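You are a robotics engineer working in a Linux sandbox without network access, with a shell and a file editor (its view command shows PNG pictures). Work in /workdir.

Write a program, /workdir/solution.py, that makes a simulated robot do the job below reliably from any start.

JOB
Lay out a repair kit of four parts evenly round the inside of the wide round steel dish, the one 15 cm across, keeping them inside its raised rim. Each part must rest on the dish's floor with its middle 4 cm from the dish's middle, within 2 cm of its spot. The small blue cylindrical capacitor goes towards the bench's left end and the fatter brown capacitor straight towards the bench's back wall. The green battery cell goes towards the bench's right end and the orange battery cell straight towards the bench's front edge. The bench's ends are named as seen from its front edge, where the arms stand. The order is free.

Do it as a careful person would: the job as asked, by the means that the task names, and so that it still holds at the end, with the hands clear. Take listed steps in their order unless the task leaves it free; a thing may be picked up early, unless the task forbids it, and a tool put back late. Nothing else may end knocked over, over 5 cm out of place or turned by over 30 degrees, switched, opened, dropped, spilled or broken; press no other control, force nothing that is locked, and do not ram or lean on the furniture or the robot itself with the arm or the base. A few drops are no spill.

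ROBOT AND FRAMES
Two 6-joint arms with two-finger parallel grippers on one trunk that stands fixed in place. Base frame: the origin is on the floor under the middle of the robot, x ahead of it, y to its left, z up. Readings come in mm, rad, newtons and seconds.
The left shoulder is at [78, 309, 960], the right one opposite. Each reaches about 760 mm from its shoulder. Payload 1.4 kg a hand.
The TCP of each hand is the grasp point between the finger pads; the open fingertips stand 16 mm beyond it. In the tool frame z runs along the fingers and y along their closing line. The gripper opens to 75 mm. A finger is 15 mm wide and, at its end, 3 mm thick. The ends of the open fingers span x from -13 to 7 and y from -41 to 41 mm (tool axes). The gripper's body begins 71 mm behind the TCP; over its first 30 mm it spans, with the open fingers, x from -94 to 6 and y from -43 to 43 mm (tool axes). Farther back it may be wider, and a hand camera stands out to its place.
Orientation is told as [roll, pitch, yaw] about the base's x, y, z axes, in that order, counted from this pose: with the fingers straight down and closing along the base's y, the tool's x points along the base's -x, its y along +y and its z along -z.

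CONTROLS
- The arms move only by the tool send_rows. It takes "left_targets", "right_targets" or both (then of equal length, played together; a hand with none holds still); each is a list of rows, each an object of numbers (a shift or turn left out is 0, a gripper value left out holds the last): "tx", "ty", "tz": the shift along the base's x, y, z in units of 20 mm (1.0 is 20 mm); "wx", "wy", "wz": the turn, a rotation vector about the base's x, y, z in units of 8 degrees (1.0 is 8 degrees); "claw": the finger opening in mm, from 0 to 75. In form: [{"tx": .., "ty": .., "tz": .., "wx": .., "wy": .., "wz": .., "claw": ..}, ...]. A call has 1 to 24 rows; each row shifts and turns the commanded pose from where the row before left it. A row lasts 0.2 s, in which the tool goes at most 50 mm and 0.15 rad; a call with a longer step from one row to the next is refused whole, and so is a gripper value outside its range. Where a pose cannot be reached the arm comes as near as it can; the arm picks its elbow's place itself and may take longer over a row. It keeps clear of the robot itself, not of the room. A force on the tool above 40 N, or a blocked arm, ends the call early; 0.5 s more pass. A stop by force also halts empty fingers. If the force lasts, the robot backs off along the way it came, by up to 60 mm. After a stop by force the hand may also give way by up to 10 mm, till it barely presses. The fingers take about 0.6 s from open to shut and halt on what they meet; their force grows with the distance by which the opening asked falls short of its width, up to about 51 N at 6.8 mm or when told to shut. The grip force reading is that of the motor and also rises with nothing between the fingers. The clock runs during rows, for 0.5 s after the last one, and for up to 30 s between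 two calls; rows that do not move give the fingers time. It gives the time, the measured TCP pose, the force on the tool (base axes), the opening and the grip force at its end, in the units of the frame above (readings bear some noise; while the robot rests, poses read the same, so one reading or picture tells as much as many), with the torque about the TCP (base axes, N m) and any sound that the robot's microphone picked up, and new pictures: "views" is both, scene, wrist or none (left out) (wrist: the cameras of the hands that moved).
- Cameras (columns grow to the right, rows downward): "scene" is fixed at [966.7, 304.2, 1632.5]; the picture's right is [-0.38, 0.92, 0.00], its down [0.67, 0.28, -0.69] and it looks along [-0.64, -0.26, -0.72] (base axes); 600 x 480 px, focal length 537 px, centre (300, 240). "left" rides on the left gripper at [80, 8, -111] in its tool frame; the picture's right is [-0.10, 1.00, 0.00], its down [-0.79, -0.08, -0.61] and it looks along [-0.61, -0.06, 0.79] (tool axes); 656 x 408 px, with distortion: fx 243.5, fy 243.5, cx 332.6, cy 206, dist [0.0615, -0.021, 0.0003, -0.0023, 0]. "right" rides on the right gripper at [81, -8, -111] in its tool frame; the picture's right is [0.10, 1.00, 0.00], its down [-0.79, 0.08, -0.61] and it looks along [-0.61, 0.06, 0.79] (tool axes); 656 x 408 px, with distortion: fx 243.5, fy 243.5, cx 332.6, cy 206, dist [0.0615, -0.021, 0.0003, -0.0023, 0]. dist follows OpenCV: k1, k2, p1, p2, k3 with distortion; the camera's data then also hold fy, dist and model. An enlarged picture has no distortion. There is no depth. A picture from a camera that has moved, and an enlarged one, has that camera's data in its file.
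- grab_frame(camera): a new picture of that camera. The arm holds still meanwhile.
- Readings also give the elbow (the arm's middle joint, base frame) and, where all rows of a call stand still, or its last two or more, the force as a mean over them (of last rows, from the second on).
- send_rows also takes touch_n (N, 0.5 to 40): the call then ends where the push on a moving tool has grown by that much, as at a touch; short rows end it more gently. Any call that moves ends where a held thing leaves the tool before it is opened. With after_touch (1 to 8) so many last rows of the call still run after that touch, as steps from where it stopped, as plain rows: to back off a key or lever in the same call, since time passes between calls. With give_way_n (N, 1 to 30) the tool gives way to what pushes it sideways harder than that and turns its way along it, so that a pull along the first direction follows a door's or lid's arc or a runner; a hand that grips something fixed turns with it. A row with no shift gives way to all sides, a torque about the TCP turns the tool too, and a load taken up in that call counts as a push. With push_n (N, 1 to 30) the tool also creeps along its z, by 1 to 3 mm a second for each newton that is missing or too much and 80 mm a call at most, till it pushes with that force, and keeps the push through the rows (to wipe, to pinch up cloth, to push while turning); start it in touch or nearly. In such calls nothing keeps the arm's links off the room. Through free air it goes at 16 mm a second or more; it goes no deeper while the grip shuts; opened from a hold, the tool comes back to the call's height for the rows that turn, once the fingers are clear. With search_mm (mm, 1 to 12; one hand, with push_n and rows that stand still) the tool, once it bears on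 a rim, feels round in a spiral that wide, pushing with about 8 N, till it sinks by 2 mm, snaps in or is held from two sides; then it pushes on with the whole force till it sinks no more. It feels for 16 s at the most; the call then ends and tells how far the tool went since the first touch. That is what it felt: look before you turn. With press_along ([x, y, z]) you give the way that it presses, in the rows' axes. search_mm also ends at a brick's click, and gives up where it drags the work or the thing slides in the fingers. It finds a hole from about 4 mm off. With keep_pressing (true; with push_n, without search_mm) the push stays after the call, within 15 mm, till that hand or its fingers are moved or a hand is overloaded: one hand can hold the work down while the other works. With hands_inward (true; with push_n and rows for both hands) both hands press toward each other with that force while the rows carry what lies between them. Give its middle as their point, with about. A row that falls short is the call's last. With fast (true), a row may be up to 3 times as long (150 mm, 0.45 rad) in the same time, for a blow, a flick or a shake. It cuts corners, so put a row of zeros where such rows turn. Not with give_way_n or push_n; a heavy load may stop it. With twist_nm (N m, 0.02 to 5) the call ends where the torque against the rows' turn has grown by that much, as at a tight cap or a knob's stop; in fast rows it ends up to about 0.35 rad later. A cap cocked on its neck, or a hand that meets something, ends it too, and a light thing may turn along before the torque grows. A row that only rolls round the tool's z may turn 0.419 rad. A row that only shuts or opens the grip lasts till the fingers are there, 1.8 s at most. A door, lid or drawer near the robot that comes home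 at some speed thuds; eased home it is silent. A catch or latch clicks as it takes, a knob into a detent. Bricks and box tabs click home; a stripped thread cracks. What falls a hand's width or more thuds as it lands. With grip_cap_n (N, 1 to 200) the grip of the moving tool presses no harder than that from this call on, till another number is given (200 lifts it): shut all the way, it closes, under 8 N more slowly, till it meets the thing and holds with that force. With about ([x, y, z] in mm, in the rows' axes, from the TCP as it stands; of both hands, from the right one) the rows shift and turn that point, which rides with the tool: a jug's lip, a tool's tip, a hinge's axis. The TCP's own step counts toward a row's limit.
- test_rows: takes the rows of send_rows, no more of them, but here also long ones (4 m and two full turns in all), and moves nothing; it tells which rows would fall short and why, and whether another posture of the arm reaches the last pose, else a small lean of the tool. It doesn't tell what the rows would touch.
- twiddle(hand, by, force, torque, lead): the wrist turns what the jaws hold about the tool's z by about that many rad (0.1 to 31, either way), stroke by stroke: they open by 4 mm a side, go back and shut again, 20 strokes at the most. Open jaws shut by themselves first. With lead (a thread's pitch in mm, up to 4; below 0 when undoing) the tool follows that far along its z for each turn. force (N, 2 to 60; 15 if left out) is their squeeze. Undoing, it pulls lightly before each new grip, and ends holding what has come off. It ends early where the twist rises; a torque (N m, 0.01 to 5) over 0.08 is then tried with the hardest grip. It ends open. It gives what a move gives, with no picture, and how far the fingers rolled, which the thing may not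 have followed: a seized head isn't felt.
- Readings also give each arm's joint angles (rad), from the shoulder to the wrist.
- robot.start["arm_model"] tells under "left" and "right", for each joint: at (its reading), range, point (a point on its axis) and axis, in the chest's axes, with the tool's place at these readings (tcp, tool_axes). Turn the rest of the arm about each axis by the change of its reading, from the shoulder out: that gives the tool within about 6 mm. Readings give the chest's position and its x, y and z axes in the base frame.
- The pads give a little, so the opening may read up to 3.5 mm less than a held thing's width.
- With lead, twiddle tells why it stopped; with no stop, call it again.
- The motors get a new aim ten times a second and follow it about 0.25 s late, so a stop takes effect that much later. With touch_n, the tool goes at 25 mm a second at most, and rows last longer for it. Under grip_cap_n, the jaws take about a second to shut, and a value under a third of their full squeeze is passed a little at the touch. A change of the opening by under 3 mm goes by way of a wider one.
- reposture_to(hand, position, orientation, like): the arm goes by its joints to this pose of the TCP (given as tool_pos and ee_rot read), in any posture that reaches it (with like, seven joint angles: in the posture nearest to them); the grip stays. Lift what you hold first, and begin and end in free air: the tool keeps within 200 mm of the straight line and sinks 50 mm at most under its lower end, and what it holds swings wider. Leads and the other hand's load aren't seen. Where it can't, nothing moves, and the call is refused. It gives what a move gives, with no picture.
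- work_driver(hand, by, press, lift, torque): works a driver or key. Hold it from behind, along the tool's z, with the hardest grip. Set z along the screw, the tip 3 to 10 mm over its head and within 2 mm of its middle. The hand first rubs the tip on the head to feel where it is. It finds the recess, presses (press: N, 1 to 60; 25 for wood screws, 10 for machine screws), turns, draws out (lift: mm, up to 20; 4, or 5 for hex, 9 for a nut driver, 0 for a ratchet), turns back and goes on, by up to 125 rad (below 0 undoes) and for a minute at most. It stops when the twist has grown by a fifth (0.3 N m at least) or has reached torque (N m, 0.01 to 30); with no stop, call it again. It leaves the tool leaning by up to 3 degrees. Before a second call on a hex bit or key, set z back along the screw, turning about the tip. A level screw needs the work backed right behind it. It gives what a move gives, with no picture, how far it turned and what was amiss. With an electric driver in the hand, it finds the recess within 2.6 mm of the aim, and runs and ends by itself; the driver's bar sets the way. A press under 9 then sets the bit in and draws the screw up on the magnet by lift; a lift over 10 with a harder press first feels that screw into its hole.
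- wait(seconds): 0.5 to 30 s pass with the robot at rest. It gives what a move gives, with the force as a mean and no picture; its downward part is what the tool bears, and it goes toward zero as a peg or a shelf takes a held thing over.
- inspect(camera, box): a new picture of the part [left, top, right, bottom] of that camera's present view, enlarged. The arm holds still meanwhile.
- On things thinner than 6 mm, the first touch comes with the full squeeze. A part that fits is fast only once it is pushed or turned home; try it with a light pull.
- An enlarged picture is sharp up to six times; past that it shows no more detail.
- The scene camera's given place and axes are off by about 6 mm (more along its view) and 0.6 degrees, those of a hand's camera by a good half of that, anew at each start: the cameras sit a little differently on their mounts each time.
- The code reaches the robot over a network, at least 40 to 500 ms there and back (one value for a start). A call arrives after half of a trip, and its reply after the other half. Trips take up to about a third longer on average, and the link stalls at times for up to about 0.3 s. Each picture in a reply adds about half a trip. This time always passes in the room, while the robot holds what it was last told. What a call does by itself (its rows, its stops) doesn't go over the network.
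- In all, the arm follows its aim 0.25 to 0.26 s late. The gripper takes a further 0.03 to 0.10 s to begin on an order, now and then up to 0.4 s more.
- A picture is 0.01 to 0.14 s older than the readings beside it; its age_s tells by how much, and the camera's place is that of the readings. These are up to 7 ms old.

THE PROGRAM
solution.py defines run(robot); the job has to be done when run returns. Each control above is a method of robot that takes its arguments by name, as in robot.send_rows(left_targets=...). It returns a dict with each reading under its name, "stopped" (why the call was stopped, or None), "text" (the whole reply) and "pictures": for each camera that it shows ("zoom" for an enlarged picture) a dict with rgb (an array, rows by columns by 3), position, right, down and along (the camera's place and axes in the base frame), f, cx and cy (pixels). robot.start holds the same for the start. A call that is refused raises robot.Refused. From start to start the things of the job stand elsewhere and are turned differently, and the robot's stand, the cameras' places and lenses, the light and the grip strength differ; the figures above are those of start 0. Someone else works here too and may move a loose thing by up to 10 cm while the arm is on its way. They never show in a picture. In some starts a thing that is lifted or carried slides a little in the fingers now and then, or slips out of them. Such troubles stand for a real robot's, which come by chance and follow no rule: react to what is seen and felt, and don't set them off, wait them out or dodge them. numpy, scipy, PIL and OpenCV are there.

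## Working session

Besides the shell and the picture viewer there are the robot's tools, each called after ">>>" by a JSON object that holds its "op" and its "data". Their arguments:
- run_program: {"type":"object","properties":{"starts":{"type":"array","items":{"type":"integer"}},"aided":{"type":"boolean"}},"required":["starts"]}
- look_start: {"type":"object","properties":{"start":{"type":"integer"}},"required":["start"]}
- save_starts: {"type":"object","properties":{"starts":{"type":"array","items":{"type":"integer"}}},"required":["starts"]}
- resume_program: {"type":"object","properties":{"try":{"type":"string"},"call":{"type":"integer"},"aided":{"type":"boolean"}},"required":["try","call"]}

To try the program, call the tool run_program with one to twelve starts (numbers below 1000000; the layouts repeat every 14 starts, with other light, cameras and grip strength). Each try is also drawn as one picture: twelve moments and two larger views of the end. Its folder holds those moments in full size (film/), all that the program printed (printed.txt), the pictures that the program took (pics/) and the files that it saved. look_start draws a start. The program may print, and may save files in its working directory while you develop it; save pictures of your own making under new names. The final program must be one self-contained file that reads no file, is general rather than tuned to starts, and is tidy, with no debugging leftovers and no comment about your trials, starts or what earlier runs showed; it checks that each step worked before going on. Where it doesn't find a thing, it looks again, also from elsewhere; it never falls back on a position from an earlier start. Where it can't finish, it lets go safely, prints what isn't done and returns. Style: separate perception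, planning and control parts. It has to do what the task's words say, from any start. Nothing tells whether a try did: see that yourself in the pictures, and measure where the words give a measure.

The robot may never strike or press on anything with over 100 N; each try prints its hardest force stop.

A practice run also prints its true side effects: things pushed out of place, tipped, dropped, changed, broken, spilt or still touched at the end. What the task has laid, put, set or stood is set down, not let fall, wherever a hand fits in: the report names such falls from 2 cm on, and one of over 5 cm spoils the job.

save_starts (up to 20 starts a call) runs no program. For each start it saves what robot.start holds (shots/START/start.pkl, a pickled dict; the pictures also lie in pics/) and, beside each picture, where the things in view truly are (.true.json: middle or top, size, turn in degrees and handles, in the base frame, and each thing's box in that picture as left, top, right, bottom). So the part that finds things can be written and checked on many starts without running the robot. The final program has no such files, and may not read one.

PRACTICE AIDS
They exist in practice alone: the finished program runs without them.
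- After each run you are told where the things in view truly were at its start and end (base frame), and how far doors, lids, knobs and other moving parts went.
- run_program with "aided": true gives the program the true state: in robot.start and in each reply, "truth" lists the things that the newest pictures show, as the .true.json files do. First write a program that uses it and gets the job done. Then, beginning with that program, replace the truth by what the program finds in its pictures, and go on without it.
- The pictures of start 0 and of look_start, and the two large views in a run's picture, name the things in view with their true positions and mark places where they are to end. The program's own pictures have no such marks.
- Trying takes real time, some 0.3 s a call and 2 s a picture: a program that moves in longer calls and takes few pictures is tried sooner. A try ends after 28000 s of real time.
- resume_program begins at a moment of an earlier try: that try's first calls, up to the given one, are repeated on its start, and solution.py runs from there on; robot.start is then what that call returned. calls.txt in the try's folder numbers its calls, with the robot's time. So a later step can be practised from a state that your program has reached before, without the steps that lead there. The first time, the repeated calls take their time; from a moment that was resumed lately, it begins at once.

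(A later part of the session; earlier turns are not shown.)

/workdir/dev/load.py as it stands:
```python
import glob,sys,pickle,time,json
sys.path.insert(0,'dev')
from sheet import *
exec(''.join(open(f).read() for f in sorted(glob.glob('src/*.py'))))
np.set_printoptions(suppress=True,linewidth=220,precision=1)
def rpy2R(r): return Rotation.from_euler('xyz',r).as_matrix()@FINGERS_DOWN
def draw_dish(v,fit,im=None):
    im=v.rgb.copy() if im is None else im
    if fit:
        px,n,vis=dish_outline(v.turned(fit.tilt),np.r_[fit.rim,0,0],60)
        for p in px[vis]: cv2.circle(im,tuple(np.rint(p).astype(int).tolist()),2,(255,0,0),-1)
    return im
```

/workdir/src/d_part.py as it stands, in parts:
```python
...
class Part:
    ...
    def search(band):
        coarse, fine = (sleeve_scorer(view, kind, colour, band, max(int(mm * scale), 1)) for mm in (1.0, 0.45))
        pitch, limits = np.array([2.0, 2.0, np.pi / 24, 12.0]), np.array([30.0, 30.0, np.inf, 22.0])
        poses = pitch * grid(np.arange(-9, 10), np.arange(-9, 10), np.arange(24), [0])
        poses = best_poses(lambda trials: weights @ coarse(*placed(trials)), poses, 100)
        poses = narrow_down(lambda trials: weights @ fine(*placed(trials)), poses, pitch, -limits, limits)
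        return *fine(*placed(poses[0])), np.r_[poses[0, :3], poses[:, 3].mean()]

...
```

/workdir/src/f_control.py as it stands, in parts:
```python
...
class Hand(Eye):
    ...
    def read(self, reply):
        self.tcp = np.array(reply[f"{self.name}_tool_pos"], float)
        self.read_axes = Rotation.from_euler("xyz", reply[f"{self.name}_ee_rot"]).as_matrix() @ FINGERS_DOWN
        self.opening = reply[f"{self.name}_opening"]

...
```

```bash
cd /workdir && sed -n 1130,1492p solution.py
```

```text
            if sum(isinstance(trouble, Stuck) for trouble in self.troubles) >= self.DEAD_ENDS:
                break
        self.give_up()

    def work_round(self):
        """Tells whether the job is done, and else takes it a step on."""
        self.free_hands()
        self.survey()
        if not self.waiting() and self.dish_checks < 2:
            self.inspect_dish(self.nearer_hand())
            self.survey()
        if not self.waiting():
            return True
        self.next_step()
        return False

    def waiting(self):
        return [kind for kind in KIT if not self.is_done(kind)]

    def is_done(self, kind):
        """A part is laid anew if it misses its spot by much; one that keeps doing so is given more leeway."""
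        if self.layout is None or kind in self.fallen:
            return False
        leeway = np.interp(self.layings[kind], [1, 3], [12.0, 16.0])
        return self.layout.miss(kind) <= leeway and self.layout.overlap(kind) < 4

    def nearer_hand(self):
        return min(self.hands, key=lambda hand: np.linalg.norm(hand.reach.foot - self.layout.rim))

    def other_hand(self, hand):
        return self.hands[hand is self.hands[0]]

    def clear_height(self, hand):
        """A height of the TCP at which the fingers and what they hold pass over the dish."""
        rim = self.layout.rim[2] + hand.offset[2] if self.layout else BENCH_Z + RIM_HEIGHT
        return rim + CARRY_OVER_RIM + TIP[2] + 4

    # Looking

    def park(self, far=False):
        for hand in self.hands:
            hand.park(far)

    def survey(self):
        """Brings the layout up to date: the bench from the scene camera, the dish's inside from a hand's."""
        self.park()
        view = self.scene.look()
        rim = self.scene_dish(view)
        if rim is None:
            self.park(far=True)
            view = self.scene.look()
            rim = self.scene_dish(view)
        self.move_dish(self.search_dish() if rim is None else rim)
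        laid = self.layout.laid()
        for kind in KIT:
            if kind not in laid:
                self.note_from_scene(view, kind)
        if not self.dish_checks:
            self.inspect_dish(self.nearer_hand())
            self.park()
            view = self.scene.look()
            for kind in laid.keys() - self.layout.parts.keys():
                self.note_from_scene(view, kind)

    def scene_dish(self, view):
        """The middle of the dish's rim as the scene camera shows it, or None."""
        middle = np.array([np.mean(WORK_X), np.mean(WORK_Y), BENCH_Z + RIM_HEIGHT])
        searches = [(self.layout.rim, (15.0, 15.0, 10.0))] if self.layout else []
        for guess, spread in searches + [(middle, (np.ptp(WORK_X) / 2, np.ptp(WORK_Y) / 2, BENCH_Z_SPREAD))]:
            fit = find_dish(view, guess, spread, 0.0)
            fit = fit and find_dish(self.scene.zoom(fit.rim, 230.0), fit.rim, (12.0, 12.0, 20.0), 0.0)
            if fit and fit.support > 0.66:
                return fit.rim
        return None

    def move_dish(self, rim):
        """Puts the dish at this place in the layout, with what lies in it."""
        self.layout = self.layout or Layout(rim, {})
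        shift, laid = rim - self.layout.rim, self.layout.laid()
        if laid and np.linalg.norm(shift[:2]) > 6:
            self.dish_checks = 0
        self.layout.rim, self.layout.front = rim, min(self.layout.front, rim[0] - SPOT_RADIUS)
        self.layout.parts.update({kind: part.shifted(shift) for kind, part in laid.items()})

    def note_from_scene(self, view, kind):
        part = self.scene.find_part(view, kind, self.layout.rim, self.layout.rim, 900.0)
        if part:
            self.layout.parts[kind] = part
            self.layout.front = min(self.layout.front, part.centre[0])

    def vantages(self):
        """Takes each hand over its half of the bench, yielding it and the point that it looks at."""
        for hand in self.hands:
            for x, y in ((490.0, 70.0), (490.0, 260.0), (490.0, 450.0)):
                point = np.array([x, y * np.sign(hand.reach.foot[1]), BENCH_Z])
                hand.overlook(point - 85 * heading(0.0), height=150.0)
                yield hand, point
            hand.park()

    def search_dish(self):
        for hand, point in self.vantages():
            rim = hand.find_dish(point + UP * RIM_HEIGHT)
            if rim is not None:
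                self.park()
                return rim - hand.offset
        raise Stuck("no camera finds the dish")

    def search_parts(self, kinds):
        """Looks for parts from elsewhere: with the arms farther aside, and then with the hands' cameras."""
        self.park(far=True)
        view = self.scene.look()
        for kind in kinds:
            self.note_from_scene(view, kind)
        if self.layout.parts.keys() & kinds:
            return
        for hand, point in self.vantages():
            view = hand.look()
            for kind in kinds:
                part = hand.find_part(view, kind, self.layout.rim + hand.offset, point, 260.0)
                if part:
                    self.layout.parts[kind] = part.shifted(-hand.offset)
                    return
        self.dish_checks = 0
        raise Stuck("no camera finds the " + " or the ".join(kind.name for kind in kinds))

    def dish_views(self, hand):
        """Looks at the dish with a hand's camera from one side after another, yielding where it is seen."""
        for swing in (0.0, 0.6, -0.6):
            hand.overlook(self.layout.rim + hand.offset, swing)
            sharp = hand.calibrated or hand.calibrate_camera()
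            rim = hand.find_dish(self.layout.rim + hand.offset)
            if rim is None:
                continue
            shift = rim - hand.offset - self.layout.rim
            if np.linalg.norm(shift[:2]) > 30:
                self.move_dish(self.layout.rim + shift * [1, 1, 0])
            hand.offset, hand.calibrated = rim - self.layout.rim, hand.calibrated or sharp or swing < 0
            yield rim

    def calibrate(self, hand):
        """Measures a hand's tilt and offset on the dish, and its camera's place on its fingers."""
        if not any(hand.calibrated for _ in self.dish_views(hand)):
            raise Trouble(f"the {hand.name} hand's camera doesn't find the dish")

    def inspect_dish(self, hand):
        """Finds what lies in the dish with a hand's camera. What should be there and isn't seen is forgotten."""
        found, looked = {}, False
        for rim in self.dish_views(hand):
            view, looked = hand.look(), True
            expected = self.layout.shifted(hand.offset).laid()
            for kind in KIT:
                if kind in found or kind in self.layout.parts and kind not in expected:
                    continue
                last = expected.get(kind)
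                part = hand.find_part(view, kind, rim, rim, RIM_INNER_RADIUS, [last.centre] if last else [])
                if part and last and last.tail_sure and part.lies_like(last, 20.0, 0.6):
                    part = part.facing_like(last)
                if part:
                    found[kind] = part.shifted(-hand.offset)
            if found.keys() >= expected.keys():
                break
        if not looked:
            raise Trouble(f"the {hand.name} hand's camera doesn't find the dish")
        for kind in self.layout.laid():
            del self.layout.parts[kind]
        self.layout.parts.update(found)
        self.dish_checks += 1

    # Moving parts

    def next_step(self):
        """Moves the part that is easiest to move; cells roll at a jolt, so they go last. Else it looks for a part."""
        options = []
        for hand in self.hands:
            layout = self.layout.shifted(hand.offset)
            for kind in layout.parts.keys() & self.waiting():
                plan = plan_transfer(hand, layout, layout.parts[kind])
                if plan:
                    options.append((plan.cost + 20 * (not kind.leads) + 8 * self.attempts[hand, kind], hand, kind))
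        unseen = [kind for kind in self.waiting() if kind not in self.layout.parts]
        if options:
            _, hand, kind = min(options, key=lambda option: option[0])
            self.attempts[hand, kind] += 1
            self.transfer(hand, kind)
        elif unseen:
            self.search_parts(unseen)
        else:
            self.dish_checks = 0
            raise Stuck("no hand can get at the " + " or the ".join(kind.name for kind in self.waiting()))

    def transfer(self, hand, kind):
        if not hand.calibrated:
            self.calibrate(hand)
        plan = self.approach(hand, kind)
        self.pick(hand, plan.grasp)
        if plan.direct:
            self.place(hand)
            self.inspect_dish(hand)
        else:
            self.set_aside(hand)

    def approach(self, hand, kind):
        """Hovers over the part until the hand's camera shows it where the plan has it; returns the plan."""
        inside = kind in self.layout.laid()
        layout = self.layout.shifted(hand.offset if inside else hand.bench_offset)
        del self.layout.parts[kind]
        if inside:
            self.dish_checks = 0
        for attempt in range(4):
            plan = plan_transfer(hand, layout, layout.parts[kind], hand.axes if attempt else None)
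            if not plan:
                raise Trouble(f"the {hand.name} hand has no way to take the {kind.name}")
            hand.hover(plan.grasp)
            if inside:
                layout = self.find_dish_again(hand, layout)
            part = layout.parts[kind]
            seen = hand.find_part(hand.look(), kind, layout.rim, part.centre, 160.0, [part.centre])
            if seen and not attempt and not inside and seen.lies_like(part, 25.0, 0.22):
                hand.calibrate_twist(-seen.turn_from(part.axis))
                seen = hand.check_part(kind, seen.centre)
            if not seen:
                raise Trouble(f"the {hand.name} hand's camera doesn't find the {kind.name}")
            if not inside:
                seen, layout = seen.shifted(seen.nearer), layout.shifted(UP * seen.nearer)
                part = layout.parts[kind]
            if seen.lies_like(part, 25.0, 0.3):
                seen = seen if seen.tail_sure and not inside else seen.facing_like(part)
                # On the bench so small a difference is the arm's own error, which holds for the neighbours too.
                layout = layout.shifted((seen.centre - part.centre) * (not inside))
                grasp = plan_grasp(hand, layout, seen, plan.side * np.sign(seen.axis @ part.axis), plan.lean)
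                if grasp.cost < plan.grasp.cost + 6:
                    return replace(plan, grasp=grasp)
            layout.parts[kind] = seen
        raise Trouble(f"the {kind.name} isn't twice in the same place")

    def find_dish_again(self, hand, layout):
        """The layout shifted to where the hand's camera now shows the dish."""
        rim = hand.find_dish(layout.rim)
        if rim is None:
            raise Trouble(f"the {hand.name} hand's camera doesn't find the dish")
        return layout.shifted(rim - layout.rim)

    def line_up(self, hand, grasp, felt):
        """Brings the open fingers just over the part; returns the grasp as a close look corrects it.

        Once the floor has been felt, the look from down there has told best where the part lies lengthwise.
        """
        kind = grasp.held.kind
        for _ in range(3):
            hand.lower(grasp, grasp.opening)
            planned = grasp.part()
            seen = hand.check_part(kind, planned.centre)
            if not seen or not seen.lies_like(planned, 18.0, 0.3):
                raise Trouble(f"the {kind.name} isn't under the fingers any more")
            if felt:
                seen = seen.shifted(seen.axis * ((planned.centre - seen.centre) @ seen.axis))
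            grasp = grasp.aimed_at(seen)
            aside = hand.off_line(grasp)[1]
            if np.linalg.norm(aside) < 8 and np.linalg.norm(turn_between(hand.axes, grasp.axes)) < 0.07:
                break
        return grasp.turned_to(hand.axes)

    def pick(self, hand, grasp):
        """Feels for the floor on both sides of the part, and grips it once it is seen between the fingertips."""
        kind = grasp.held.kind
        for attempt in range(3):
            grasp = self.line_up(hand, grasp, felt=attempt > 0)
            planned, sight = grasp.part(), hand.frame.origin - grasp.part().centre
            room = grasp.opening / 2 - kind.radius - abs(grasp.held.centre[1])
            hand.touch_down(grasp, max(0.5 * room, 1.5))
            height = hand.lowest() + kind.radius - planned.centre[2]
            if not -DEEPEST < height < 8:
                raise Trouble(f"the fingers came to rest {height:.0f} mm off the height of the {kind.name}")
            # The part lies where the camera's line of sight met the floor that the fingers have now felt.
            expected = planned.shifted(sight * height / sight[2])
            seen = hand.check_part(kind, expected.centre)
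            grasp = grasp.aimed_at(seen if seen and seen.lies_like(expected, 14.0, 0.3) else expected)
            along = (grasp.tcp - hand.tcp) @ planned.axis
            if abs(along) < 6.5:
                break
            hand.lift_off()
        else:
            raise Trouble(f"the fingers don't come down beside the {kind.name}")
        hand.grip(grasp.gripped(along))
        if not in_dish(hand.tcp, self.layout.rim + hand.offset):
            hand.bench_lift = grasp.part().centre[2] - kind.radius - (self.layout.rim[2] - RIM_HEIGHT)
        self.fallen.discard(kind)
        self.taken_from = replace(grasp, tcp=hand.tcp, held=hand.held)
        hand.lift_off()

    def place(self, hand):
        kind, carry = hand.held.kind, FLOOR_DEPTH + CARRY_OVER_RIM
        layout = self.layout.shifted(hand.offset)
        placing = plan_placing(hand, layout, hand.held)
        hand.rise(self.clear_height(hand))
        self.dish_checks = 0
        for _ in range(4):
            if not np.isfinite(placing.cost):
                raise Trouble(f"the {hand.name} hand has no way to lay the {kind.name} on its spot")
            hand.travel(placing.above(carry), placing.axes, pace=25.0)
            layout = self.find_dish_again(hand, layout)
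            placing = plan_placing(hand, layout, hand.held, hand.axes)
            if (np.isfinite(placing.cost) and np.linalg.norm(hand.off_line(placing)[1]) < 14
                    and np.linalg.norm(turn_between(hand.axes, placing.axes)) < 0.2):
                break
        else:
            raise Trouble(f"the {hand.name} hand doesn't get over the {kind.name}'s spot")
        self.layout.parts[kind] = hand.lay(placing).shifted(self.layout.rim - layout.rim)
        self.layings[kind] += 1
        self.troubles.clear()
        if np.linalg.norm(layout.rim - hand.offset - self.layout.rim) > 30:
            self.move_dish(layout.rim - hand.offset)
        hand.rise(self.clear_height(hand) + 10)

    def set_aside(self, hand, highest=HIGHEST):
        """Lays the held part on a bare place of the bench."""
        kind, bench = hand.held.kind, self.layout.rim[2] - RIM_HEIGHT
        hand.rise(self.clear_height(hand))
        places = grid(self.layout.front + np.arange(30, 200, 25), np.arange(-400, 401, 25), [bench])
        offset = hand.bench_offset
        places, layout = bare_places(self.scene.look(), places, 45.0) + offset, self.layout.shifted(offset)
        pose = len(places) and plan_setting_aside(hand, self.other_hand(hand), layout, hand.held, places)
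        if not pose or not np.isfinite(pose.cost):
            pose = self.taken_from
        hand.travel(pose.above(RIM_HEIGHT + CARRY_OVER_RIM), pose.axes, pace=25.0)
        self.layout.parts[kind] = hand.lay(pose, highest).shifted(-offset)
        hand.rise(self.clear_height(hand))

    # When things go wrong

    def attempt(self, step):
        """The result of a step, or None if it ran into trouble."""
        try:
            return step()
        except (Trouble, self.robot.Refused) as trouble:
            print(f"Setback: {trouble}.")
            self.troubles.append(trouble)
            if isinstance(trouble, Dropped):
                self.fallen.add(trouble.kind)
                self.dish_checks = 0
            return None

    def free_hands(self):
        """Leaves both hands empty and clear of things."""
        for hand in self.hands:
            if hand.held:
                self.set_aside(hand, HIGHEST if len(self.troubles) < 3 else np.inf)
            if hand.tcp[2] < self.clear_height(hand) - 25:
                hand.lift_off()
            hand.rise(self.clear_height(hand))
        return True

    def give_up(self):
        if any(self.attempt(self.free_hands) for _ in range(4)):
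            self.attempt(self.survey)
        for kind in self.waiting():
            miss = self.layout.miss(kind) if self.layout else np.inf
            state = f"isn't set down properly, {miss:.0f} mm from its spot" if miss < np.inf else "isn't found"
            print(f"Not done: the {kind.name} {state}.")


def run(robot):
    Job(robot).run()
```

```bash
cd /workdir && cat dev/hook.py; cat dev/lg.py; cat dev/res.py; ls runs/017_start124; cat runs/017_start124/printed.txt | head -60
```

```text
# ---- development hooks ----
import pickle as _pickle, traceback as _tb, time as _time
np.set_printoptions(suppress=True, linewidth=220, precision=1)
_LOG, _OUT, _T = [], [], [0.0]
def _note(*a): _OUT.append('%d t%.0f ' % (len(_LOG), _T[0]) + ' '.join(str(x) for x in a))
def _pack(r):
    r = dict(r); r['pictures'] = {k: {**p, 'rgb': cv2.imencode('.png', np.ascontiguousarray(p['rgb']))[1]} for k, p in (r.get('pictures') or {}).items()}
    return r
class _Rec:
    def __init__(s, robot):
        s._r = robot; s.start = robot.start; s.Refused = robot.Refused
    def __getattr__(s, name):
        def call(**kw):
            r = getattr(s._r, name)(**kw); _LOG.append((name, kw, _pack(r))); _T[0] = r.get('time_s', _T[0])
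            if r.get('stopped'): _note('STOPPED', r['stopped'])
            for line in r['text'].splitlines():
                if 'sound' in line or 'heard' in line or 'short' in line: _note('TEXT', line[:200])
            return r
        return call
def _fmt(x):
    if isinstance(x, Part): return '<%s %s ax%s m%.2f %d>' % (x.kind.name[:3], x.centre, np.round(x.axis, 2).tolist(), x.match, x.tail_sure)
    if isinstance(x, DishFit): return '<dish %s tilt%s s%.2f>' % (x.rim, np.degrees(x.tilt), x.support)
    if isinstance(x, Pose): return '<pose %s %s o%.0f c%.1f>' % (x.tcp, _ang(x.axes), x.opening, x.cost)
    if isinstance(x, Transfer): return '<side %d lean %.0f %s %s>' % (x.side, np.degrees(x.lean), x.direct, _fmt(x.grasp))
    if isinstance(x, (float, np.floating)): return '%.2f' % x
    if isinstance(x, tuple): return ' '.join(map(_fmt, x))
    return str(x)
def _ang(R):
    z, x, y = Rotation.from_matrix(R @ np.diag([1., -1, -1])).as_euler('ZXY', degrees=True); return np.array([z, x, y]).round()
def _trace(owner, name, extra=None):
    f = owner[name] if isinstance(owner, dict) else getattr(owner, name)
    def g(*a, **k):
        r = f(*a, **k); _note(name, _fmt(r) if r is not None else '', extra(*a) if extra else ''); return r
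    if isinstance(owner, dict): owner[name] = g
    else: setattr(owner, name, g)
_hs = lambda h, *a: '| %s %s %s o%.1f' % (h.name, h.tcp, _ang(h.axes), h.opening)
for _n in ('find_dish', 'recognise_part', 'find_camera_shift'): _trace(globals(), _n)
for _n in ('travel', 'rise', 'lift_off', 'calibrate_twist', 'lower', 'touch_down', 'grip', 'release'): _trace(Hand, _n, _hs)
_trace(Job, 'approach')
for _n in ('survey', 'inspect_dish'): _trace(Job, _n, lambda j, *a: j.layout and ' '.join('%s %.0f' % (k.name[:3], j.layout.miss(k)) for k in KIT))
_attempt = Job.attempt
def _att(j, step):
    n = len(j.troubles); r = _attempt(j, step)
    if r is None and j.troubles: _note('TROUBLE', j.troubles[-1])
    return r
Job.attempt = _att
_run = run
def run(robot):
    t0 = _time.process_time()
    try: _run(_Rec(robot))
    except Exception: _note(_tb.format_exc()); print(_tb.format_exc()[-400:])
    print('calls', len(_LOG), 'time', _T[0], 'cpu %.0f' % (_time.process_time() - t0))
    open('notes.txt', 'w').write('\n'.join(_OUT) + '\n')
    _pickle.dump((_pack(robot.start), _LOG), open('log.pkl', 'wb'))
exec(open('dev/load.py').read())
def unpack(r):
    r=dict(r); r['pictures']={k:{**p,'rgb':cv2.imdecode(p['rgb'],1)} for k,p in r['pictures'].items()}; return r
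def log(run):
    s,L=pickle.load(open(f'runs/{run}/log.pkl','rb')); return s,L
def rows(run,a,b):
    s,L=log(run); last={}
    for i,(n,kw,r) in enumerate(L,1):
        if n!='send_rows': 
            if a<=i<=b: print(i,n,kw)
            continue
        side='left' if 'left_targets' in kw else 'right'; R=kw[side+'_targets']
        d=np.array([sum(x.get(k,0) for x in R) for k in('tx','ty','tz','wx','wy','wz')])*[20,20,20,8,8,8]
        p=np.array(r[side+'_tool_pos']); 
        if a<=i<=b: print(i,'t',r['time_s'],side[0],len(R),'cmd',d,'moved',p-last.get(side,p),'at',p,'F',r[side+'_force'],'o',r[side+'_opening'],r[side+'_gripper_force'],np.round(r[side+'_joint angles'],3).tolist() if len(sys.argv)>5 else '',r['stopped'] or '')
        last[side]=p
def pics(run,idx,cols=3):
    s,L=log(run); ims=[]
    for i in idx:
        im=pic(unpack(L[i-1][2]))['rgb'].copy(); cv2.putText(im,str(i),(5,25),0,0.8,(255,255,0),2); ims.append(im)
    sheet(ims,'dev/a.png',cols=cols,size=(656,408) if cols<=3 else (492,306))
if __name__=='__main__':
    if sys.argv[1]=='rows': rows(sys.argv[2],int(sys.argv[3]),int(sys.argv[4]))
    else: pics(sys.argv[2],[int(x) for x in sys.argv[3:]],3 if len(sys.argv)<13 else 4)
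"""Summarises runs: true misses at the end (from the last truth or the report) and the notes' troubles."""
import sys,glob,re
for f in sorted(sum((glob.glob('/workdir/runs/%s*'%a) for a in sys.argv[1:]),[])):
    N=open(f+'/notes.txt').read().splitlines()
    print(f.split('/')[-1],N[-1][:90])
    for l in N:
        if re.search('TROUBLE|STOPPED|TEXT|Traceback|Error',l): print('    ',l[:170])
    print('     touch',' '.join(l.split()[3] for l in N if ' touch_down ' in l),'| insp',' / '.join(' '.join(l.split()[4::2]) for l in N if ' inspect_dish ' in l))
calls.txt
film
film.png
log.pkl
notes.txt
pics
printed.txt
solution.py
Setback: the green cell isn't under the fingers any more.
All four parts lie on their spots.
calls 303 time 592.9 cpu 187
```

```bash
cd /workdir && for r in 124 138 420012; do echo "== $r"; n=$(grep -n TROUBLE runs/017_start$r/notes.txt | head -1 | cut -d: -f1); sed -n "$((n-26)),$((n+1))p" runs/017_start$r/notes.txt | cut -c1-200; done
```

```text
== 124
118 t223 lift_off  | left [544.   73.3 904. ] [99. -8. 26.] o25.5
119 t225 rise  | left [539.3  72.5 938.9] [99. -7. 26.] o25.5
120 t228 travel  | left [483.2  91.4 981. ] [154.   0.  19.] o60.2
123 t230 find_dish <dish [509.1  78.1 897.2] tilt[-0.5 -0.4 -0. ] s0.82> 
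127 t235 recognise_part <blu [519.1 115.8 875.5] ax[-1.0, 0.08, 0.0] m1.82 1> 
128 t235 recognise_part <bro [552.   68.2 877. ] ax[-0.17, 0.99, 0.0] m1.35 1> 
128 t235 inspect_dish  blu 4 bro 4 gre 314 ora 358
128 t235 rise  | left [483.3  91.3 981.7] [154.   0.  20.] o60.2
128 t235 rise  | right [ 222.3 -434.5 1014.1] [140.   0.   9.] o74.9
129 t244 travel  | left [ 223.7  437.  1022.4] [-140.   -0.   10.] o60.2
130 t244 find_dish <dish [510.   85.3 887. ] tilt[ 0. -0. -0.] s0.97> 
131 t244 find_dish <dish [509.3  80.9 883.3] tilt[ 0. -0. -0.] s0.94> 
132 t244 recognise_part <gre [ 454.3 -264.9  848.4] ax[-0.0, -1.0, -0.0] m1.83 1> 
133 t244 recognise_part <ora [ 583.1 -255.1  848.4] ax[-0.01, -1.0, -0.0] m1.82 1> 
133 t244 survey  blu 4 bro 4 gre 315 ora 358
134 t262 travel  | right [447.   26.8 979.2] [-140.   -0.   21.] o60.0
135 t262 find_camera_shift [ 0.8 -0.6  0.4] 1.00 
138 t267 find_dish <dish [512.   99.5 907.5] tilt[-5.2  2.7 -0. ] s0.82> 
139 t275 travel  | right [ 459.2 -271.   949.2] [-90.  -3.  32.] o30.9
143 t278 recognise_part  
144 t278 recognise_part <gre [ 455.5 -284.8  872.6] ax[-0.07, -1.0, -0.0] m1.79 1> 
145 t287 travel  | right [ 456.6 -298.4  933.9] [-94.  -3.  32.] o30.9
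149 t289 recognise_part <gre [ 455.  -276.5  859.3] ax[-0.09, -1.0, -0.0] m1.73 1> 
149 t289 approach <side 1 lean 32 True <pose [ 454.3 -272.9  858.1] [-95.  -3.  32.] o31 c0.1>> 
150 t296 lower  | right [ 458.4 -274.2  884.2] [-95.  -3.  32.] o30.9
151 t296 recognise_part <gre [ 453.8 -241.6  847.4] ax[-0.05, -1.0, -0.0] m1.62 1> 
151 t296 TROUBLE the green cell isn't under the fingers any more
151 t296 rise  | left [ 223.7  437.  1022.4] [-140.   -0.   10.] o60.2
== 138
127 t200 rise  | left [540.1  74.6 949.1] [100.  -8.  26.] o25.4
128 t204 travel  | left [485.1  89.9 981.3] [153.   0.  19.] o59.6
131 t206 find_dish <dish [508.3  78.5 899.1] tilt[-0.1 -0.8 -0. ] s0.84> 
135 t209 recognise_part <blu [518.2 118.  877.3] ax[-1.0, 0.06, -0.0] m1.78 1> 
136 t209 recognise_part <bro [553.7  70.4 878.8] ax[-0.19, 0.98, 0.0] m1.29 1> 
137 t209 recognise_part <bro [553.8  70.5 878.8] ax[-0.18, 0.98, 0.0] m1.32 1> 
137 t209 inspect_dish  blu 4 bro 5 gre 314 ora 359
137 t209 rise  | left [485.1  89.9 981.8] [153.   0.  20.] o59.6
137 t209 rise  | right [ 222.7 -435.6 1014. ] [140.   0.   9.] o75.3
138 t218 travel  | left [ 225.9  437.9 1020.6] [-140.   -0.   10.] o59.6
139 t218 find_dish <dish [519.4  90.4 899. ] tilt[-0. -0. -0.] s0.98> 
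140 t218 find_dish <dish [515.6  84.  892.4] tilt[ 0. -0. -0.] s0.97> 
141 t218 recognise_part <gre [ 463.2 -261.8  857.5] ax[0.01, -1.0, -0.0] m1.86 1> 
142 t218 recognise_part <ora [ 592.3 -249.7  857.5] ax[-0.02, -1.0, -0.0] m1.73 1> 
142 t218 survey  blu 4 bro 5 gre 314 ora 357
143 t234 travel  | right [446.2  22.3 987.2] [-140.   -0.   22.] o59.9
144 t234 find_camera_shift [ 7.2  0.  -9.2] 1.00 
147 t239 find_dish <dish [510.4  98.1 906.5] tilt[-5.6  2.5 -0. ] s0.83> 
148 t246 travel  | right [ 461.1 -271.9  948.2] [-89.  -3.  32.] o31.2
152 t248 recognise_part  
153 t248 recognise_part <gre [ 453.7 -286.4  871.6] ax[-0.07, -1.0, -0.0] m1.76 1> 
154 t256 travel  | right [ 453.3 -300.4  927.2] [-93.  -4.  32.] o31.2
158 t258 recognise_part <gre [ 452.9 -277.5  858.2] ax[-0.05, -1.0, -0.0] m1.71 1> 
158 t258 approach <side 1 lean 32 True <pose [ 452.5 -271.4  855.8] [-93.  -3.  32.] o31 c0.1>> 
159 t263 lower  | right [ 453.7 -275.2  882. ] [-93.  -2.  32.] o31.2
160 t263 recognise_part <gre [ 452.2 -241.5  845.1] ax[0.06, 1.0, 0.0] m1.47 0> 
160 t263 TROUBLE the green cell isn't under the fingers any more
160 t263 rise  | left [ 225.9  437.9 1020.6] [-140.   -0.   10.] o59.6
== 420012
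117 t195 rise  | left [536.8  80.  940.7] [100.  -7.  26.] o25.2
118 t198 travel  | left [482.   91.3 989.3] [154.   0.  19.] o60.2
121 t200 find_dish <dish [507.9  80.7 899.4] tilt[ 0.3  0.6 -0. ] s0.86> 
125 t204 recognise_part <blu [512.4 119.2 877.7] ax[-1.0, 0.03, -0.0] m1.81 1> 
126 t204 recognise_part <bro [544.8  88.7 879.2] ax[0.16, -0.99, -0.0] m1.27 1> 
127 t204 recognise_part <bro [545.5  88.7 879.2] ax[0.19, -0.98, -0.0] m1.35 1> 
127 t204 inspect_dish  blu 2 bro 2 gre 313 ora 357
127 t204 rise  | left [481.9  91.3 989.3] [154.   0.  19.] o60.2
127 t204 rise  | right [ 222.1 -436.4 1014. ] [140.   0.  10.] o74.9
128 t213 travel  | left [ 224.5  436.6 1019.8] [-140.   -0.   10.] o60.2
129 t213 find_dish <dish [508.6  87.5 893.7] tilt[-0. -0. -0.] s0.95> 
130 t213 find_dish <dish [508.9  82.8 887.6] tilt[-0. -0. -0.] s0.91> 
131 t213 recognise_part <gre [ 453.7 -261.   852.7] ax[-0.01, -1.0, -0.0] m1.86 1> 
132 t213 recognise_part <ora [ 582.1 -251.2  852.7] ax[-0.01, -1.0, -0.0] m1.84 1> 
132 t213 survey  blu 2 bro 2 gre 313 ora 356
133 t230 travel  | right [439.3  20.5 961. ] [-140.    0.   18.] o60.0
134 t230 find_camera_shift [ 4.2  0.8 -1.8] 1.00 
137 t234 find_dish <dish [511.9  98.3 902.3] tilt[-6.2  3.1 -0. ] s0.80> 
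138 t242 travel  | right [ 458.5 -271.1  959. ] [-90.  -3.  32.] o31.0
142 t244 recognise_part  
143 t244 recognise_part <gre [ 453.1 -284.4  867.4] ax[-0.06, -1.0, -0.0] m1.77 1> 
144 t252 travel  | right [ 453.1 -299.2  927.8] [-94.  -4.  32.] o31.0
148 t254 recognise_part <gre [ 452.9 -275.6  854.4] ax[-0.06, -1.0, -0.0] m1.69 1> 
148 t254 approach <side 1 lean 32 True <pose [ 452.6 -271.   853. ] [-93.  -3.  32.] o31 c0.1>> 
149 t260 lower  | right [ 455.3 -275.1  879.9] [-94.  -3.  32.] o31.0
150 t260 recognise_part <gre [ 452.1 -239.8  842.3] ax[0.06, 1.0, 0.0] m1.44 1> 
150 t260 TROUBLE the green cell isn't under the fingers any more
150 t260 rise  | left [ 224.5  436.6 1019.8] [-140.   -0.   10.] o60.2
```

```bash
cd /workdir && python dev/lg.py rows 017_start124 134 165 x | cut -c1-260; python dev/lg.py pics 017_start124 142 143 144 148 149 151; sed -n '/TROUBLE/,+32p' runs/017_start124/notes.txt | cut -c1-180
```

```text
134 t 262.1 r 24 cmd [219.  463.5 -40.8   2.2  -8.9  80.3] moved [224.7 461.3 -34.9] at [447.   26.8 979.2] F [-7.8, -7.5, -4.0] o 60.0 0.2 [0.702, 0.888, 0.0, 0.546, 1.332, 1.573, 0.005] 
135 inspect {'camera': 'right', 'box': [236, 121, 428, 241]}
136 grab_frame {'camera': 'right'}
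137 wait {'seconds': 1.0}
138 grab_frame {'camera': 'right'}
139 t 275.4 r 20 cmd [  16.8 -297.   -25.9   15.1   -6.6   49.8] moved [  12.2 -297.8  -30. ] at [ 459.2 -271.   949.2] F [-4.7, 1.8, -0.8] o 30.9 0.0 [-0.087, 0.525, 0.0, 1.307, 1.368, 0.934, -1.677] 
140 grab_frame {'camera': 'right'}
141 wait {'seconds': 1.0}
142 grab_frame {'camera': 'right'}
143 inspect {'camera': 'right', 'box': [248, 66, 416, 171]}
144 inspect {'camera': 'right', 'box': [235, 14, 442, 143]}
145 t 286.8 r 3 cmd [ -3.7 -27.6 -14.4   0.2   0.4  -4. ] moved [ -2.6 -27.4 -15.3] at [ 456.6 -298.4  933.9] F [4.9, -1.3, 1.8] o 30.9 0.0 [-0.161, 0.531, 0.0, 1.365, 1.328, 0.927, -1.693] 
146 grab_frame {'camera': 'right'}
147 wait {'seconds': 1.0}
148 grab_frame {'camera': 'right'}
149 inspect {'camera': 'right', 'box': [249, 69, 418, 174]}
150 t 296.0 r 9 cmd [ -0.9  25.5 -51.6   0.2   0.1  -1.1] moved [  1.8  24.2 -49.7] at [ 458.4 -274.2  884.2] F [2.9, -1.4, 0.8] o 30.9 0.0 [-0.101, 0.536, 0.0, 1.557, 1.066, 0.922, -1.581] 
151 inspect {'camera': 'right', 'box': [239, 93, 435, 215]}
152 t 301.1 r 4 cmd [ 4.5  0.1 20.   0.   0.   0. ] moved [ 3.  -0.6 15.7] at [ 461.4 -274.8  899.9] F [-2.5, 0.5, -1.5] o 30.9 0.1 [-0.101, 0.532, 0.0, 1.496, 1.131, 0.92, -1.583] 
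153 t 303.0 r 5 cmd [ 2.2 -0.2 44.6  0.   0.   0. ] moved [ 1.7 -0.1 40.3] at [ 463.1 -274.9  940.2] F [-1.0, -0.1, -0.8] o 30.9 0.2 [-0.101, 0.527, 0.0, 1.344, 1.299, 0.92, -1.583] 
154 t 308.6 r 24 cmd [-225.1 -155.3   70.7   -5.5   24.3 -114.5] moved [-222.3 -152.    74.7] at [ 240.8 -426.9 1014.9] F [-2.0, 1.1, -4.3] o 30.9 0.0 [-0.686, -0.175, 0.0, 1.833, 1.316, 1.44, -0.122] 
155 t 310.0 r 3 cmd [-13.   -9.    4.1   1.    1.8  -8.2] moved [-14.1 -10.7   5.3] at [ 226.7 -437.6 1020.2] F [-0.6, 1.4, -2.8] o 30.9 0.1 [-0.764, -0.171, 0.0, 1.808, 1.354, 1.457, -0.061] 
156 grab_frame {'camera': 'scene'}
157 inspect {'camera': 'scene', 'box': [125, 185, 288, 315]}
158 inspect {'camera': 'scene', 'box': [160, 117, 230, 173]}
159 inspect {'camera': 'scene', 'box': [90, 131, 163, 189]}
160 t 328.8 r 24 cmd [303.7 153.1 -61.5  -5.1 -27.8 115.1] moved [303.3 149.  -58.6] at [ 530.  -288.6  961.6] F [-8.5, 0.6, -2.2] o 30.9 0.0 [-0.087, 0.539, 0.0, 1.25, 1.061, 1.009, -1.353] 
161 t 330.6 r 5 cmd [46.8 23.6 -9.5  2.1 -2.8 14. ] moved [45.4 24.1 -8.5] at [ 575.4 -264.5  953.1] F [-13.0, 2.5, -3.9] o 30.9 0.1 [-0.058, 0.85, 0.0, 0.771, 1.326, 0.922, -1.6] 
162 grab_frame {'camera': 'right'}
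163 wait {'seconds': 1.0}
164 grab_frame {'camera': 'right'}
165 inspect {'camera': 'right', 'box': [254, 65, 420, 168]}
151 t296 TROUBLE the green cell isn't under the fingers any more
151 t296 rise  | left [ 223.7  437.  1022.4] [-140.   -0.   10.] o60.2
152 t301 lift_off  | right [ 461.4 -274.8  899.9] [-95.  -3.  32.] o30.9
153 t303 rise  | right [ 463.1 -274.9  940.2] [-95.  -3.  32.] o30.9
155 t310 travel  | right [ 226.7 -437.6 1020.2] [141.  -0.  10.] o30.9
156 t310 find_dish <dish [510.   85.4 887.1] tilt[ 0. -0. -0.] s0.97> 
157 t310 find_dish <dish [509.3  80.9 883.3] tilt[ 0. -0. -0.] s0.94> 
158 t310 recognise_part <gre [ 454.3 -264.6  848.4] ax[-0.0, -1.0, -0.0] m1.84 1> 
159 t310 recognise_part <ora [ 583.2 -254.8  848.4] ax[-0.01, -1.0, -0.0] m1.82 1> 
159 t310 survey  blu 4 bro 4 gre 314 ora 358
161 t331 travel  | right [ 575.4 -264.5  953.1] [-91.  10.  32.] o30.9
165 t333 recognise_part <ora [ 586.1 -259.3  872.6] ax[-0.04, -1.0, -0.0] m1.02 1> 
166 t333 recognise_part <ora [ 586.  -267.4  872.6] ax[-0.04, -1.0, -0.0] m1.81 1> 
166 t333 approach <side 1 lean 32 True <pose [ 584.6 -269.9  875.6] [-92.   9.  32.] o31 c0.9>> 
167 t343 lower  | right [ 580.9 -266.1  890.8] [-92.   8.  32.] o30.9
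168 t343 recognise_part <ora [ 584.8 -255.8  864. ] ax[-0.05, -1.0, -0.0] m1.69 1> 
178 t358 touch_down -0.20 8.30 | right [ 583.3 -266.3  875.4] [-92.   9.  32.] o31.0
179 t358 recognise_part <ora [ 584.8 -250.8  862.8] ax[-0.04, -1.0, -0.0] m1.58 1> 
180 t364 grip  | right [ 583.3 -266.9  874.2] [-92.   9.  32.] o13.4
181 t366 lift_off  | right [ 586.8 -266.6  889.9] [-92.   9.  32.] o13.4
183 t369 rise  | right [ 575.4 -265.6  947.1] [-92.   9.  32.] o13.4
184 t374 travel  | right [473.3  84.9 947.3] [-80.   8.  32.] o13.4
187 t376 find_dish <dish [502.9  97.4 910.7] tilt[ 0.1 -0.1 -0. ] s0.92> 
188 t381 lower  | right [459.   83.3 913.6] [-80.   7.  31.] o13.4
198 t393 touch_down -0.01 7.70 | right [467.4  87.3 901.5] [-80.   8.  33.] o13.4
201 t398 release  | right [467.5  85.4 901.3] [-80.   9.  33.] o24.7
202 t399 lift_off  | right [465.   85.2 922.8] [-80.   8.  32.] o24.7
203 t401 rise  | right [462.2  83.7 955. ] [-80.   8.  32.] o24.7
204 t404 travel  | right [443.6  40.9 994.9] [-138.   -0.   20.] o59.3
209 t409 find_dish <dish [512.5  95.4 909.8] tilt[-0.5 -0.1 -0. ] s0.84> 
213 t414 recognise_part <blu [525.1 133.4 888.1] ax[-1.0, 0.08, 0.0] m1.72 1> 
214 t414 recognise_part <bro [555.7  84.4 889.6] ax[-0.11, 0.99, 0.0] m1.54 0> 
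215 t414 recognise_part <ora [475.7  98.5 888.9] ax[-0.14, 0.99, 0.0] m1.81 1> 
```

View /workdir/dev/a.png

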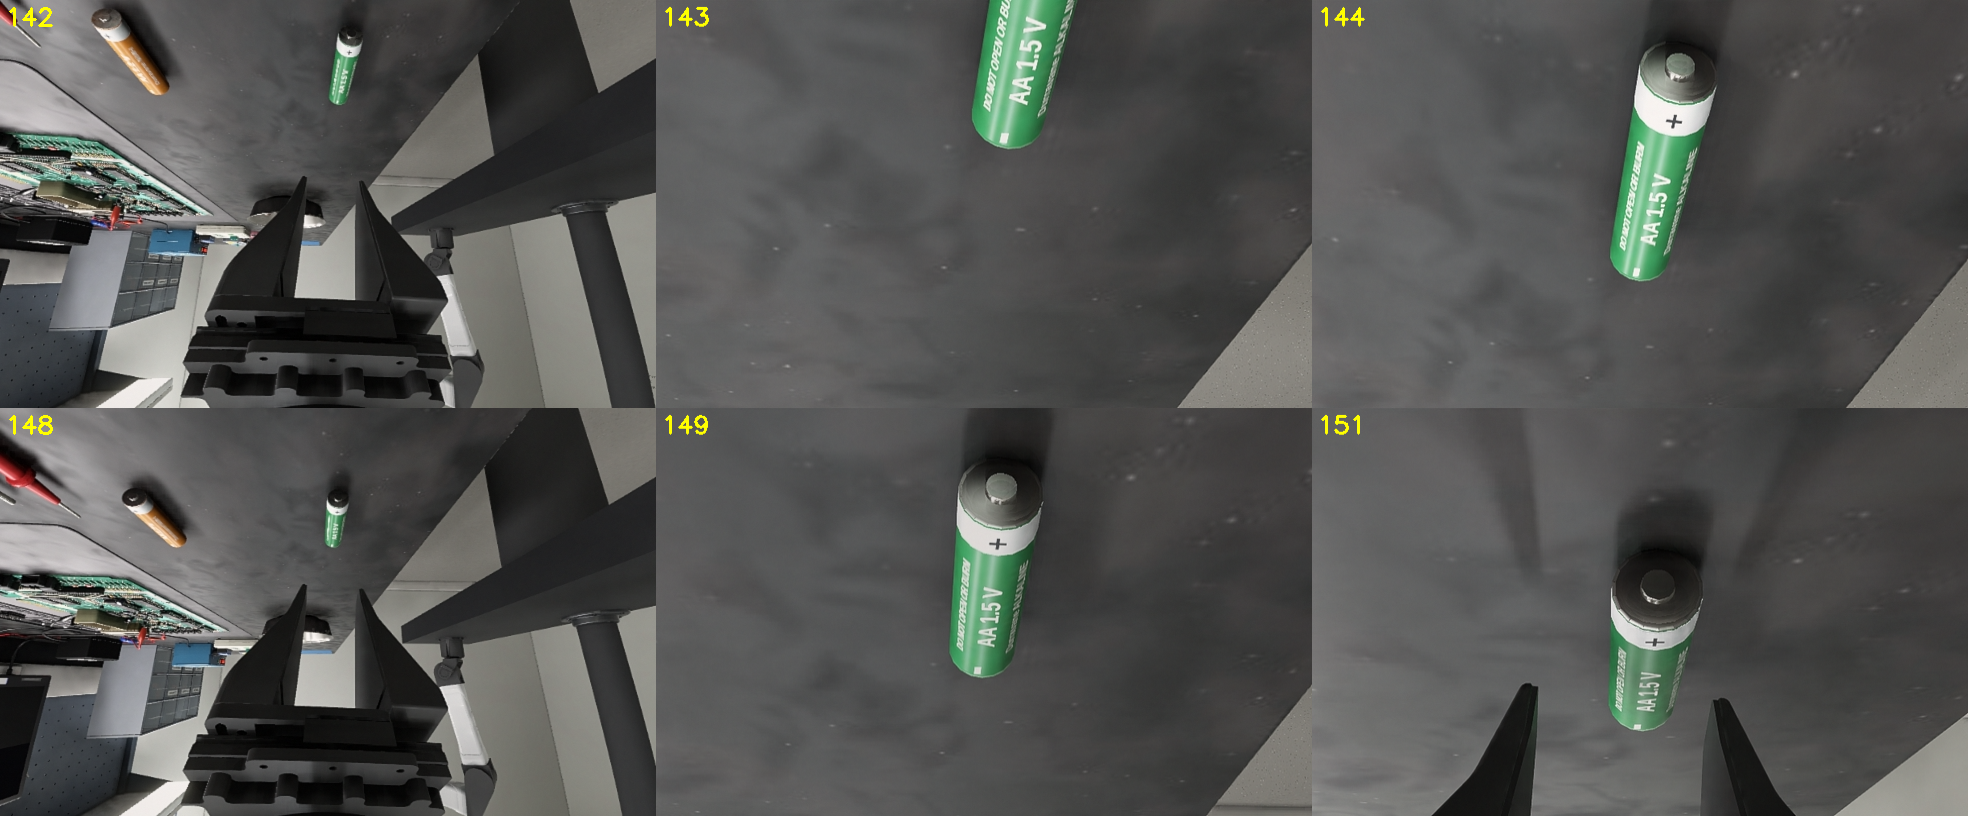

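```bash
cd /workdir && cat > dev/an40.py <<'E'
import glob,re,numpy as np
rows=[]
for f in sorted(glob.glob('runs/01[2-7]_*/notes.txt')):
    N=open(f).read().splitlines()
    for i,l in enumerate(N):
        if ' approach ' not in l: continue
        # hover sightings
        j=i-1; zs=[]; inside=False
        while j>0 and not re.search(' survey | find_camera_shift ',N[j]):
            m=re.search(r'recognise_part <(\w+) \[\s*(\S+)\s+(\S+)\s+([\d.]+)\s*\]',N[j])
            if m: zs.append(float(m[4])); kind=m[1]
            j-=1
        zs=zs[::-1]
        k=i+1; lz=None; fz=None; td=False; hand=None; tr=''
        while k<len(N) and ' grip ' not in N[k]:
            if 'TROUBLE' in N[k]: tr=N[k][:80]; break
            if ' lower ' in N[k]: hand=N[k].split('|')[1].split()[0]
            if ' touch_down ' in N[k]: td=True
            m=re.search(r'recognise_part <(\w+) \[\s*(\S+)\s+(\S+)\s+([\d.]+)\s*\]',N[k])
            if m and not td and lz is None: lz=float(m[4])
            if m and td: fz=float(m[4])
            k+=1
        if zs and lz: rows.append((f.split('/')[1],kind,hand,zs[0],[round(z-zs[0],1) for z in sorted(set(zs),key=zs.index)][1:],lz-zs[0],None if fz is None else fz-zs[0],tr))
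for r in rows:
    if abs(r[5])>2 or r[6] is None or abs(r[6])>9: print(r[0],r[1],r[2],'steps',r[4],'corr %.1f'%r[5],'felt',None if r[6] is None else round(r[6],1),r[7])
a=np.array([(r[5],r[6]) for r in rows if r[6] is not None]); print(len(a),'felt-prior',np.percentile(a[:,1],[0,2,10,50,90,98,100]),'felt-corr',np.percentile(a[:,1]-a[:,0],[0,2,10,50,90,98,100]))
E
python dev/an40.py
```

```text
012_start3 gre right steps [] corr -4.0 felt -7.5 
012_start4 gre right steps [] corr -5.9 felt -8.9 
012_start5 gre right steps [] corr -3.2 felt -6.5 
012_start5 ora right steps [] corr 5.4 felt -0.1 
012_start6 bro left steps [6.8] corr 6.8 felt 5.4 
012_start8 bro left steps [] corr -3.1 felt -4.8 
013_start10 bro left steps [] corr 0.0 felt None 
013_start10 bro left steps [5.2] corr 5.2 felt None 
014_start101 gre right steps [] corr -4.0 felt -8.1 
014_start102 gre right steps [] corr -5.9 felt -7.1 
014_start103 ora right steps [] corr 3.6 felt 1.6 
014_start104 blu left steps [] corr -3.1 felt -6.5 
014_start104 bro left steps [] corr 3.2 felt 5.0 
014_start105 bro left steps [] corr -6.0 felt None 
014_start106 bro left steps [] corr -6.4 felt -5.7 
014_start107 bro left steps [] corr 7.8 felt 3.3 96 t188 TROUBLE the fingers shut to 15.9 mm, which isn't the brown capacitor's w
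014_start107 bro left steps [] corr 10.3 felt 3.5 166 t300 TROUBLE the fingers don't come down beside the brown capacitor
014_start107 bro left steps [] corr 9.1 felt 3.7 
014_start109 bro left steps [] corr -2.2 felt -3.0 
014_start110 bro left steps [] corr 4.3 felt 2.1 
014_start110 gre right steps [-13.1] corr -19.0 felt -18.6 
014_start111 gre right steps [] corr -2.2 felt -5.0 
015_start113 bro left steps [] corr 2.1 felt 1.9 
015_start116 blu left steps [] corr -4.4 felt -1.7 
015_start116 gre right steps [] corr -2.9 felt -5.5 
015_start119 bro left steps [] corr -6.4 felt None 
015_start119 ora right steps [] corr 2.4 felt 1.9 
015_start121 bro left steps [] corr 7.5 felt 4.2 
015_start133 blu left steps [] corr -8.8 felt -7.1 
015_start133 bro left steps [] corr -1.6 felt None 
015_start135 blu left steps [] corr -3.3 felt -1.0 
015_start135 bro left steps [] corr 6.6 felt 4.2 
015_start147 bro left steps [] corr -9.1 felt -9.2 
015_start149 bro left steps [] corr 10.5 felt 4.0 
017_start124 bro left steps [] corr 4.4 felt 1.9 
017_start124 gre right steps [-13.3] corr -25.2 felt None 151 t296 TROUBLE the green cell isn't under the fingers any more
017_start124 ora right steps [] corr -8.6 felt -9.8 
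017_start124 gre right steps [] corr -9.0 felt -5.6 
017_start138 bro left steps [] corr 3.3 felt 1.9 
017_start138 gre right steps [-13.4] corr -26.5 felt None 160 t263 TROUBLE the green cell isn't under the fingers any more
017_start138 ora right steps [] corr -7.5 felt -10.1 
017_start138 gre right steps [] corr -13.3 felt None 255 t426 TROUBLE the fingers came to rest 10 mm off the height of the green cell
017_start138 gre right steps [] corr -8.9 felt -3.3 
017_start420012 gre right steps [-13.0] corr -25.1 felt None 150 t260 TROUBLE the green cell isn't under the fingers any more
017_start420012 ora right steps [] corr -6.4 felt -5.3 
017_start420012 gre right steps [] corr -11.7 felt -5.4 
017_start50017 blu left steps [] corr -7.7 felt -0.8 
017_start50017 bro left steps [] corr 4.0 felt 3.9 
171 felt-prior [-18.6   -9.08  -6.2   -1.2    2.4    5.     6.8 ] felt-corr [-7.9  -6.76 -5.3  -1.2   1.9   5.04  6.9 ]
```

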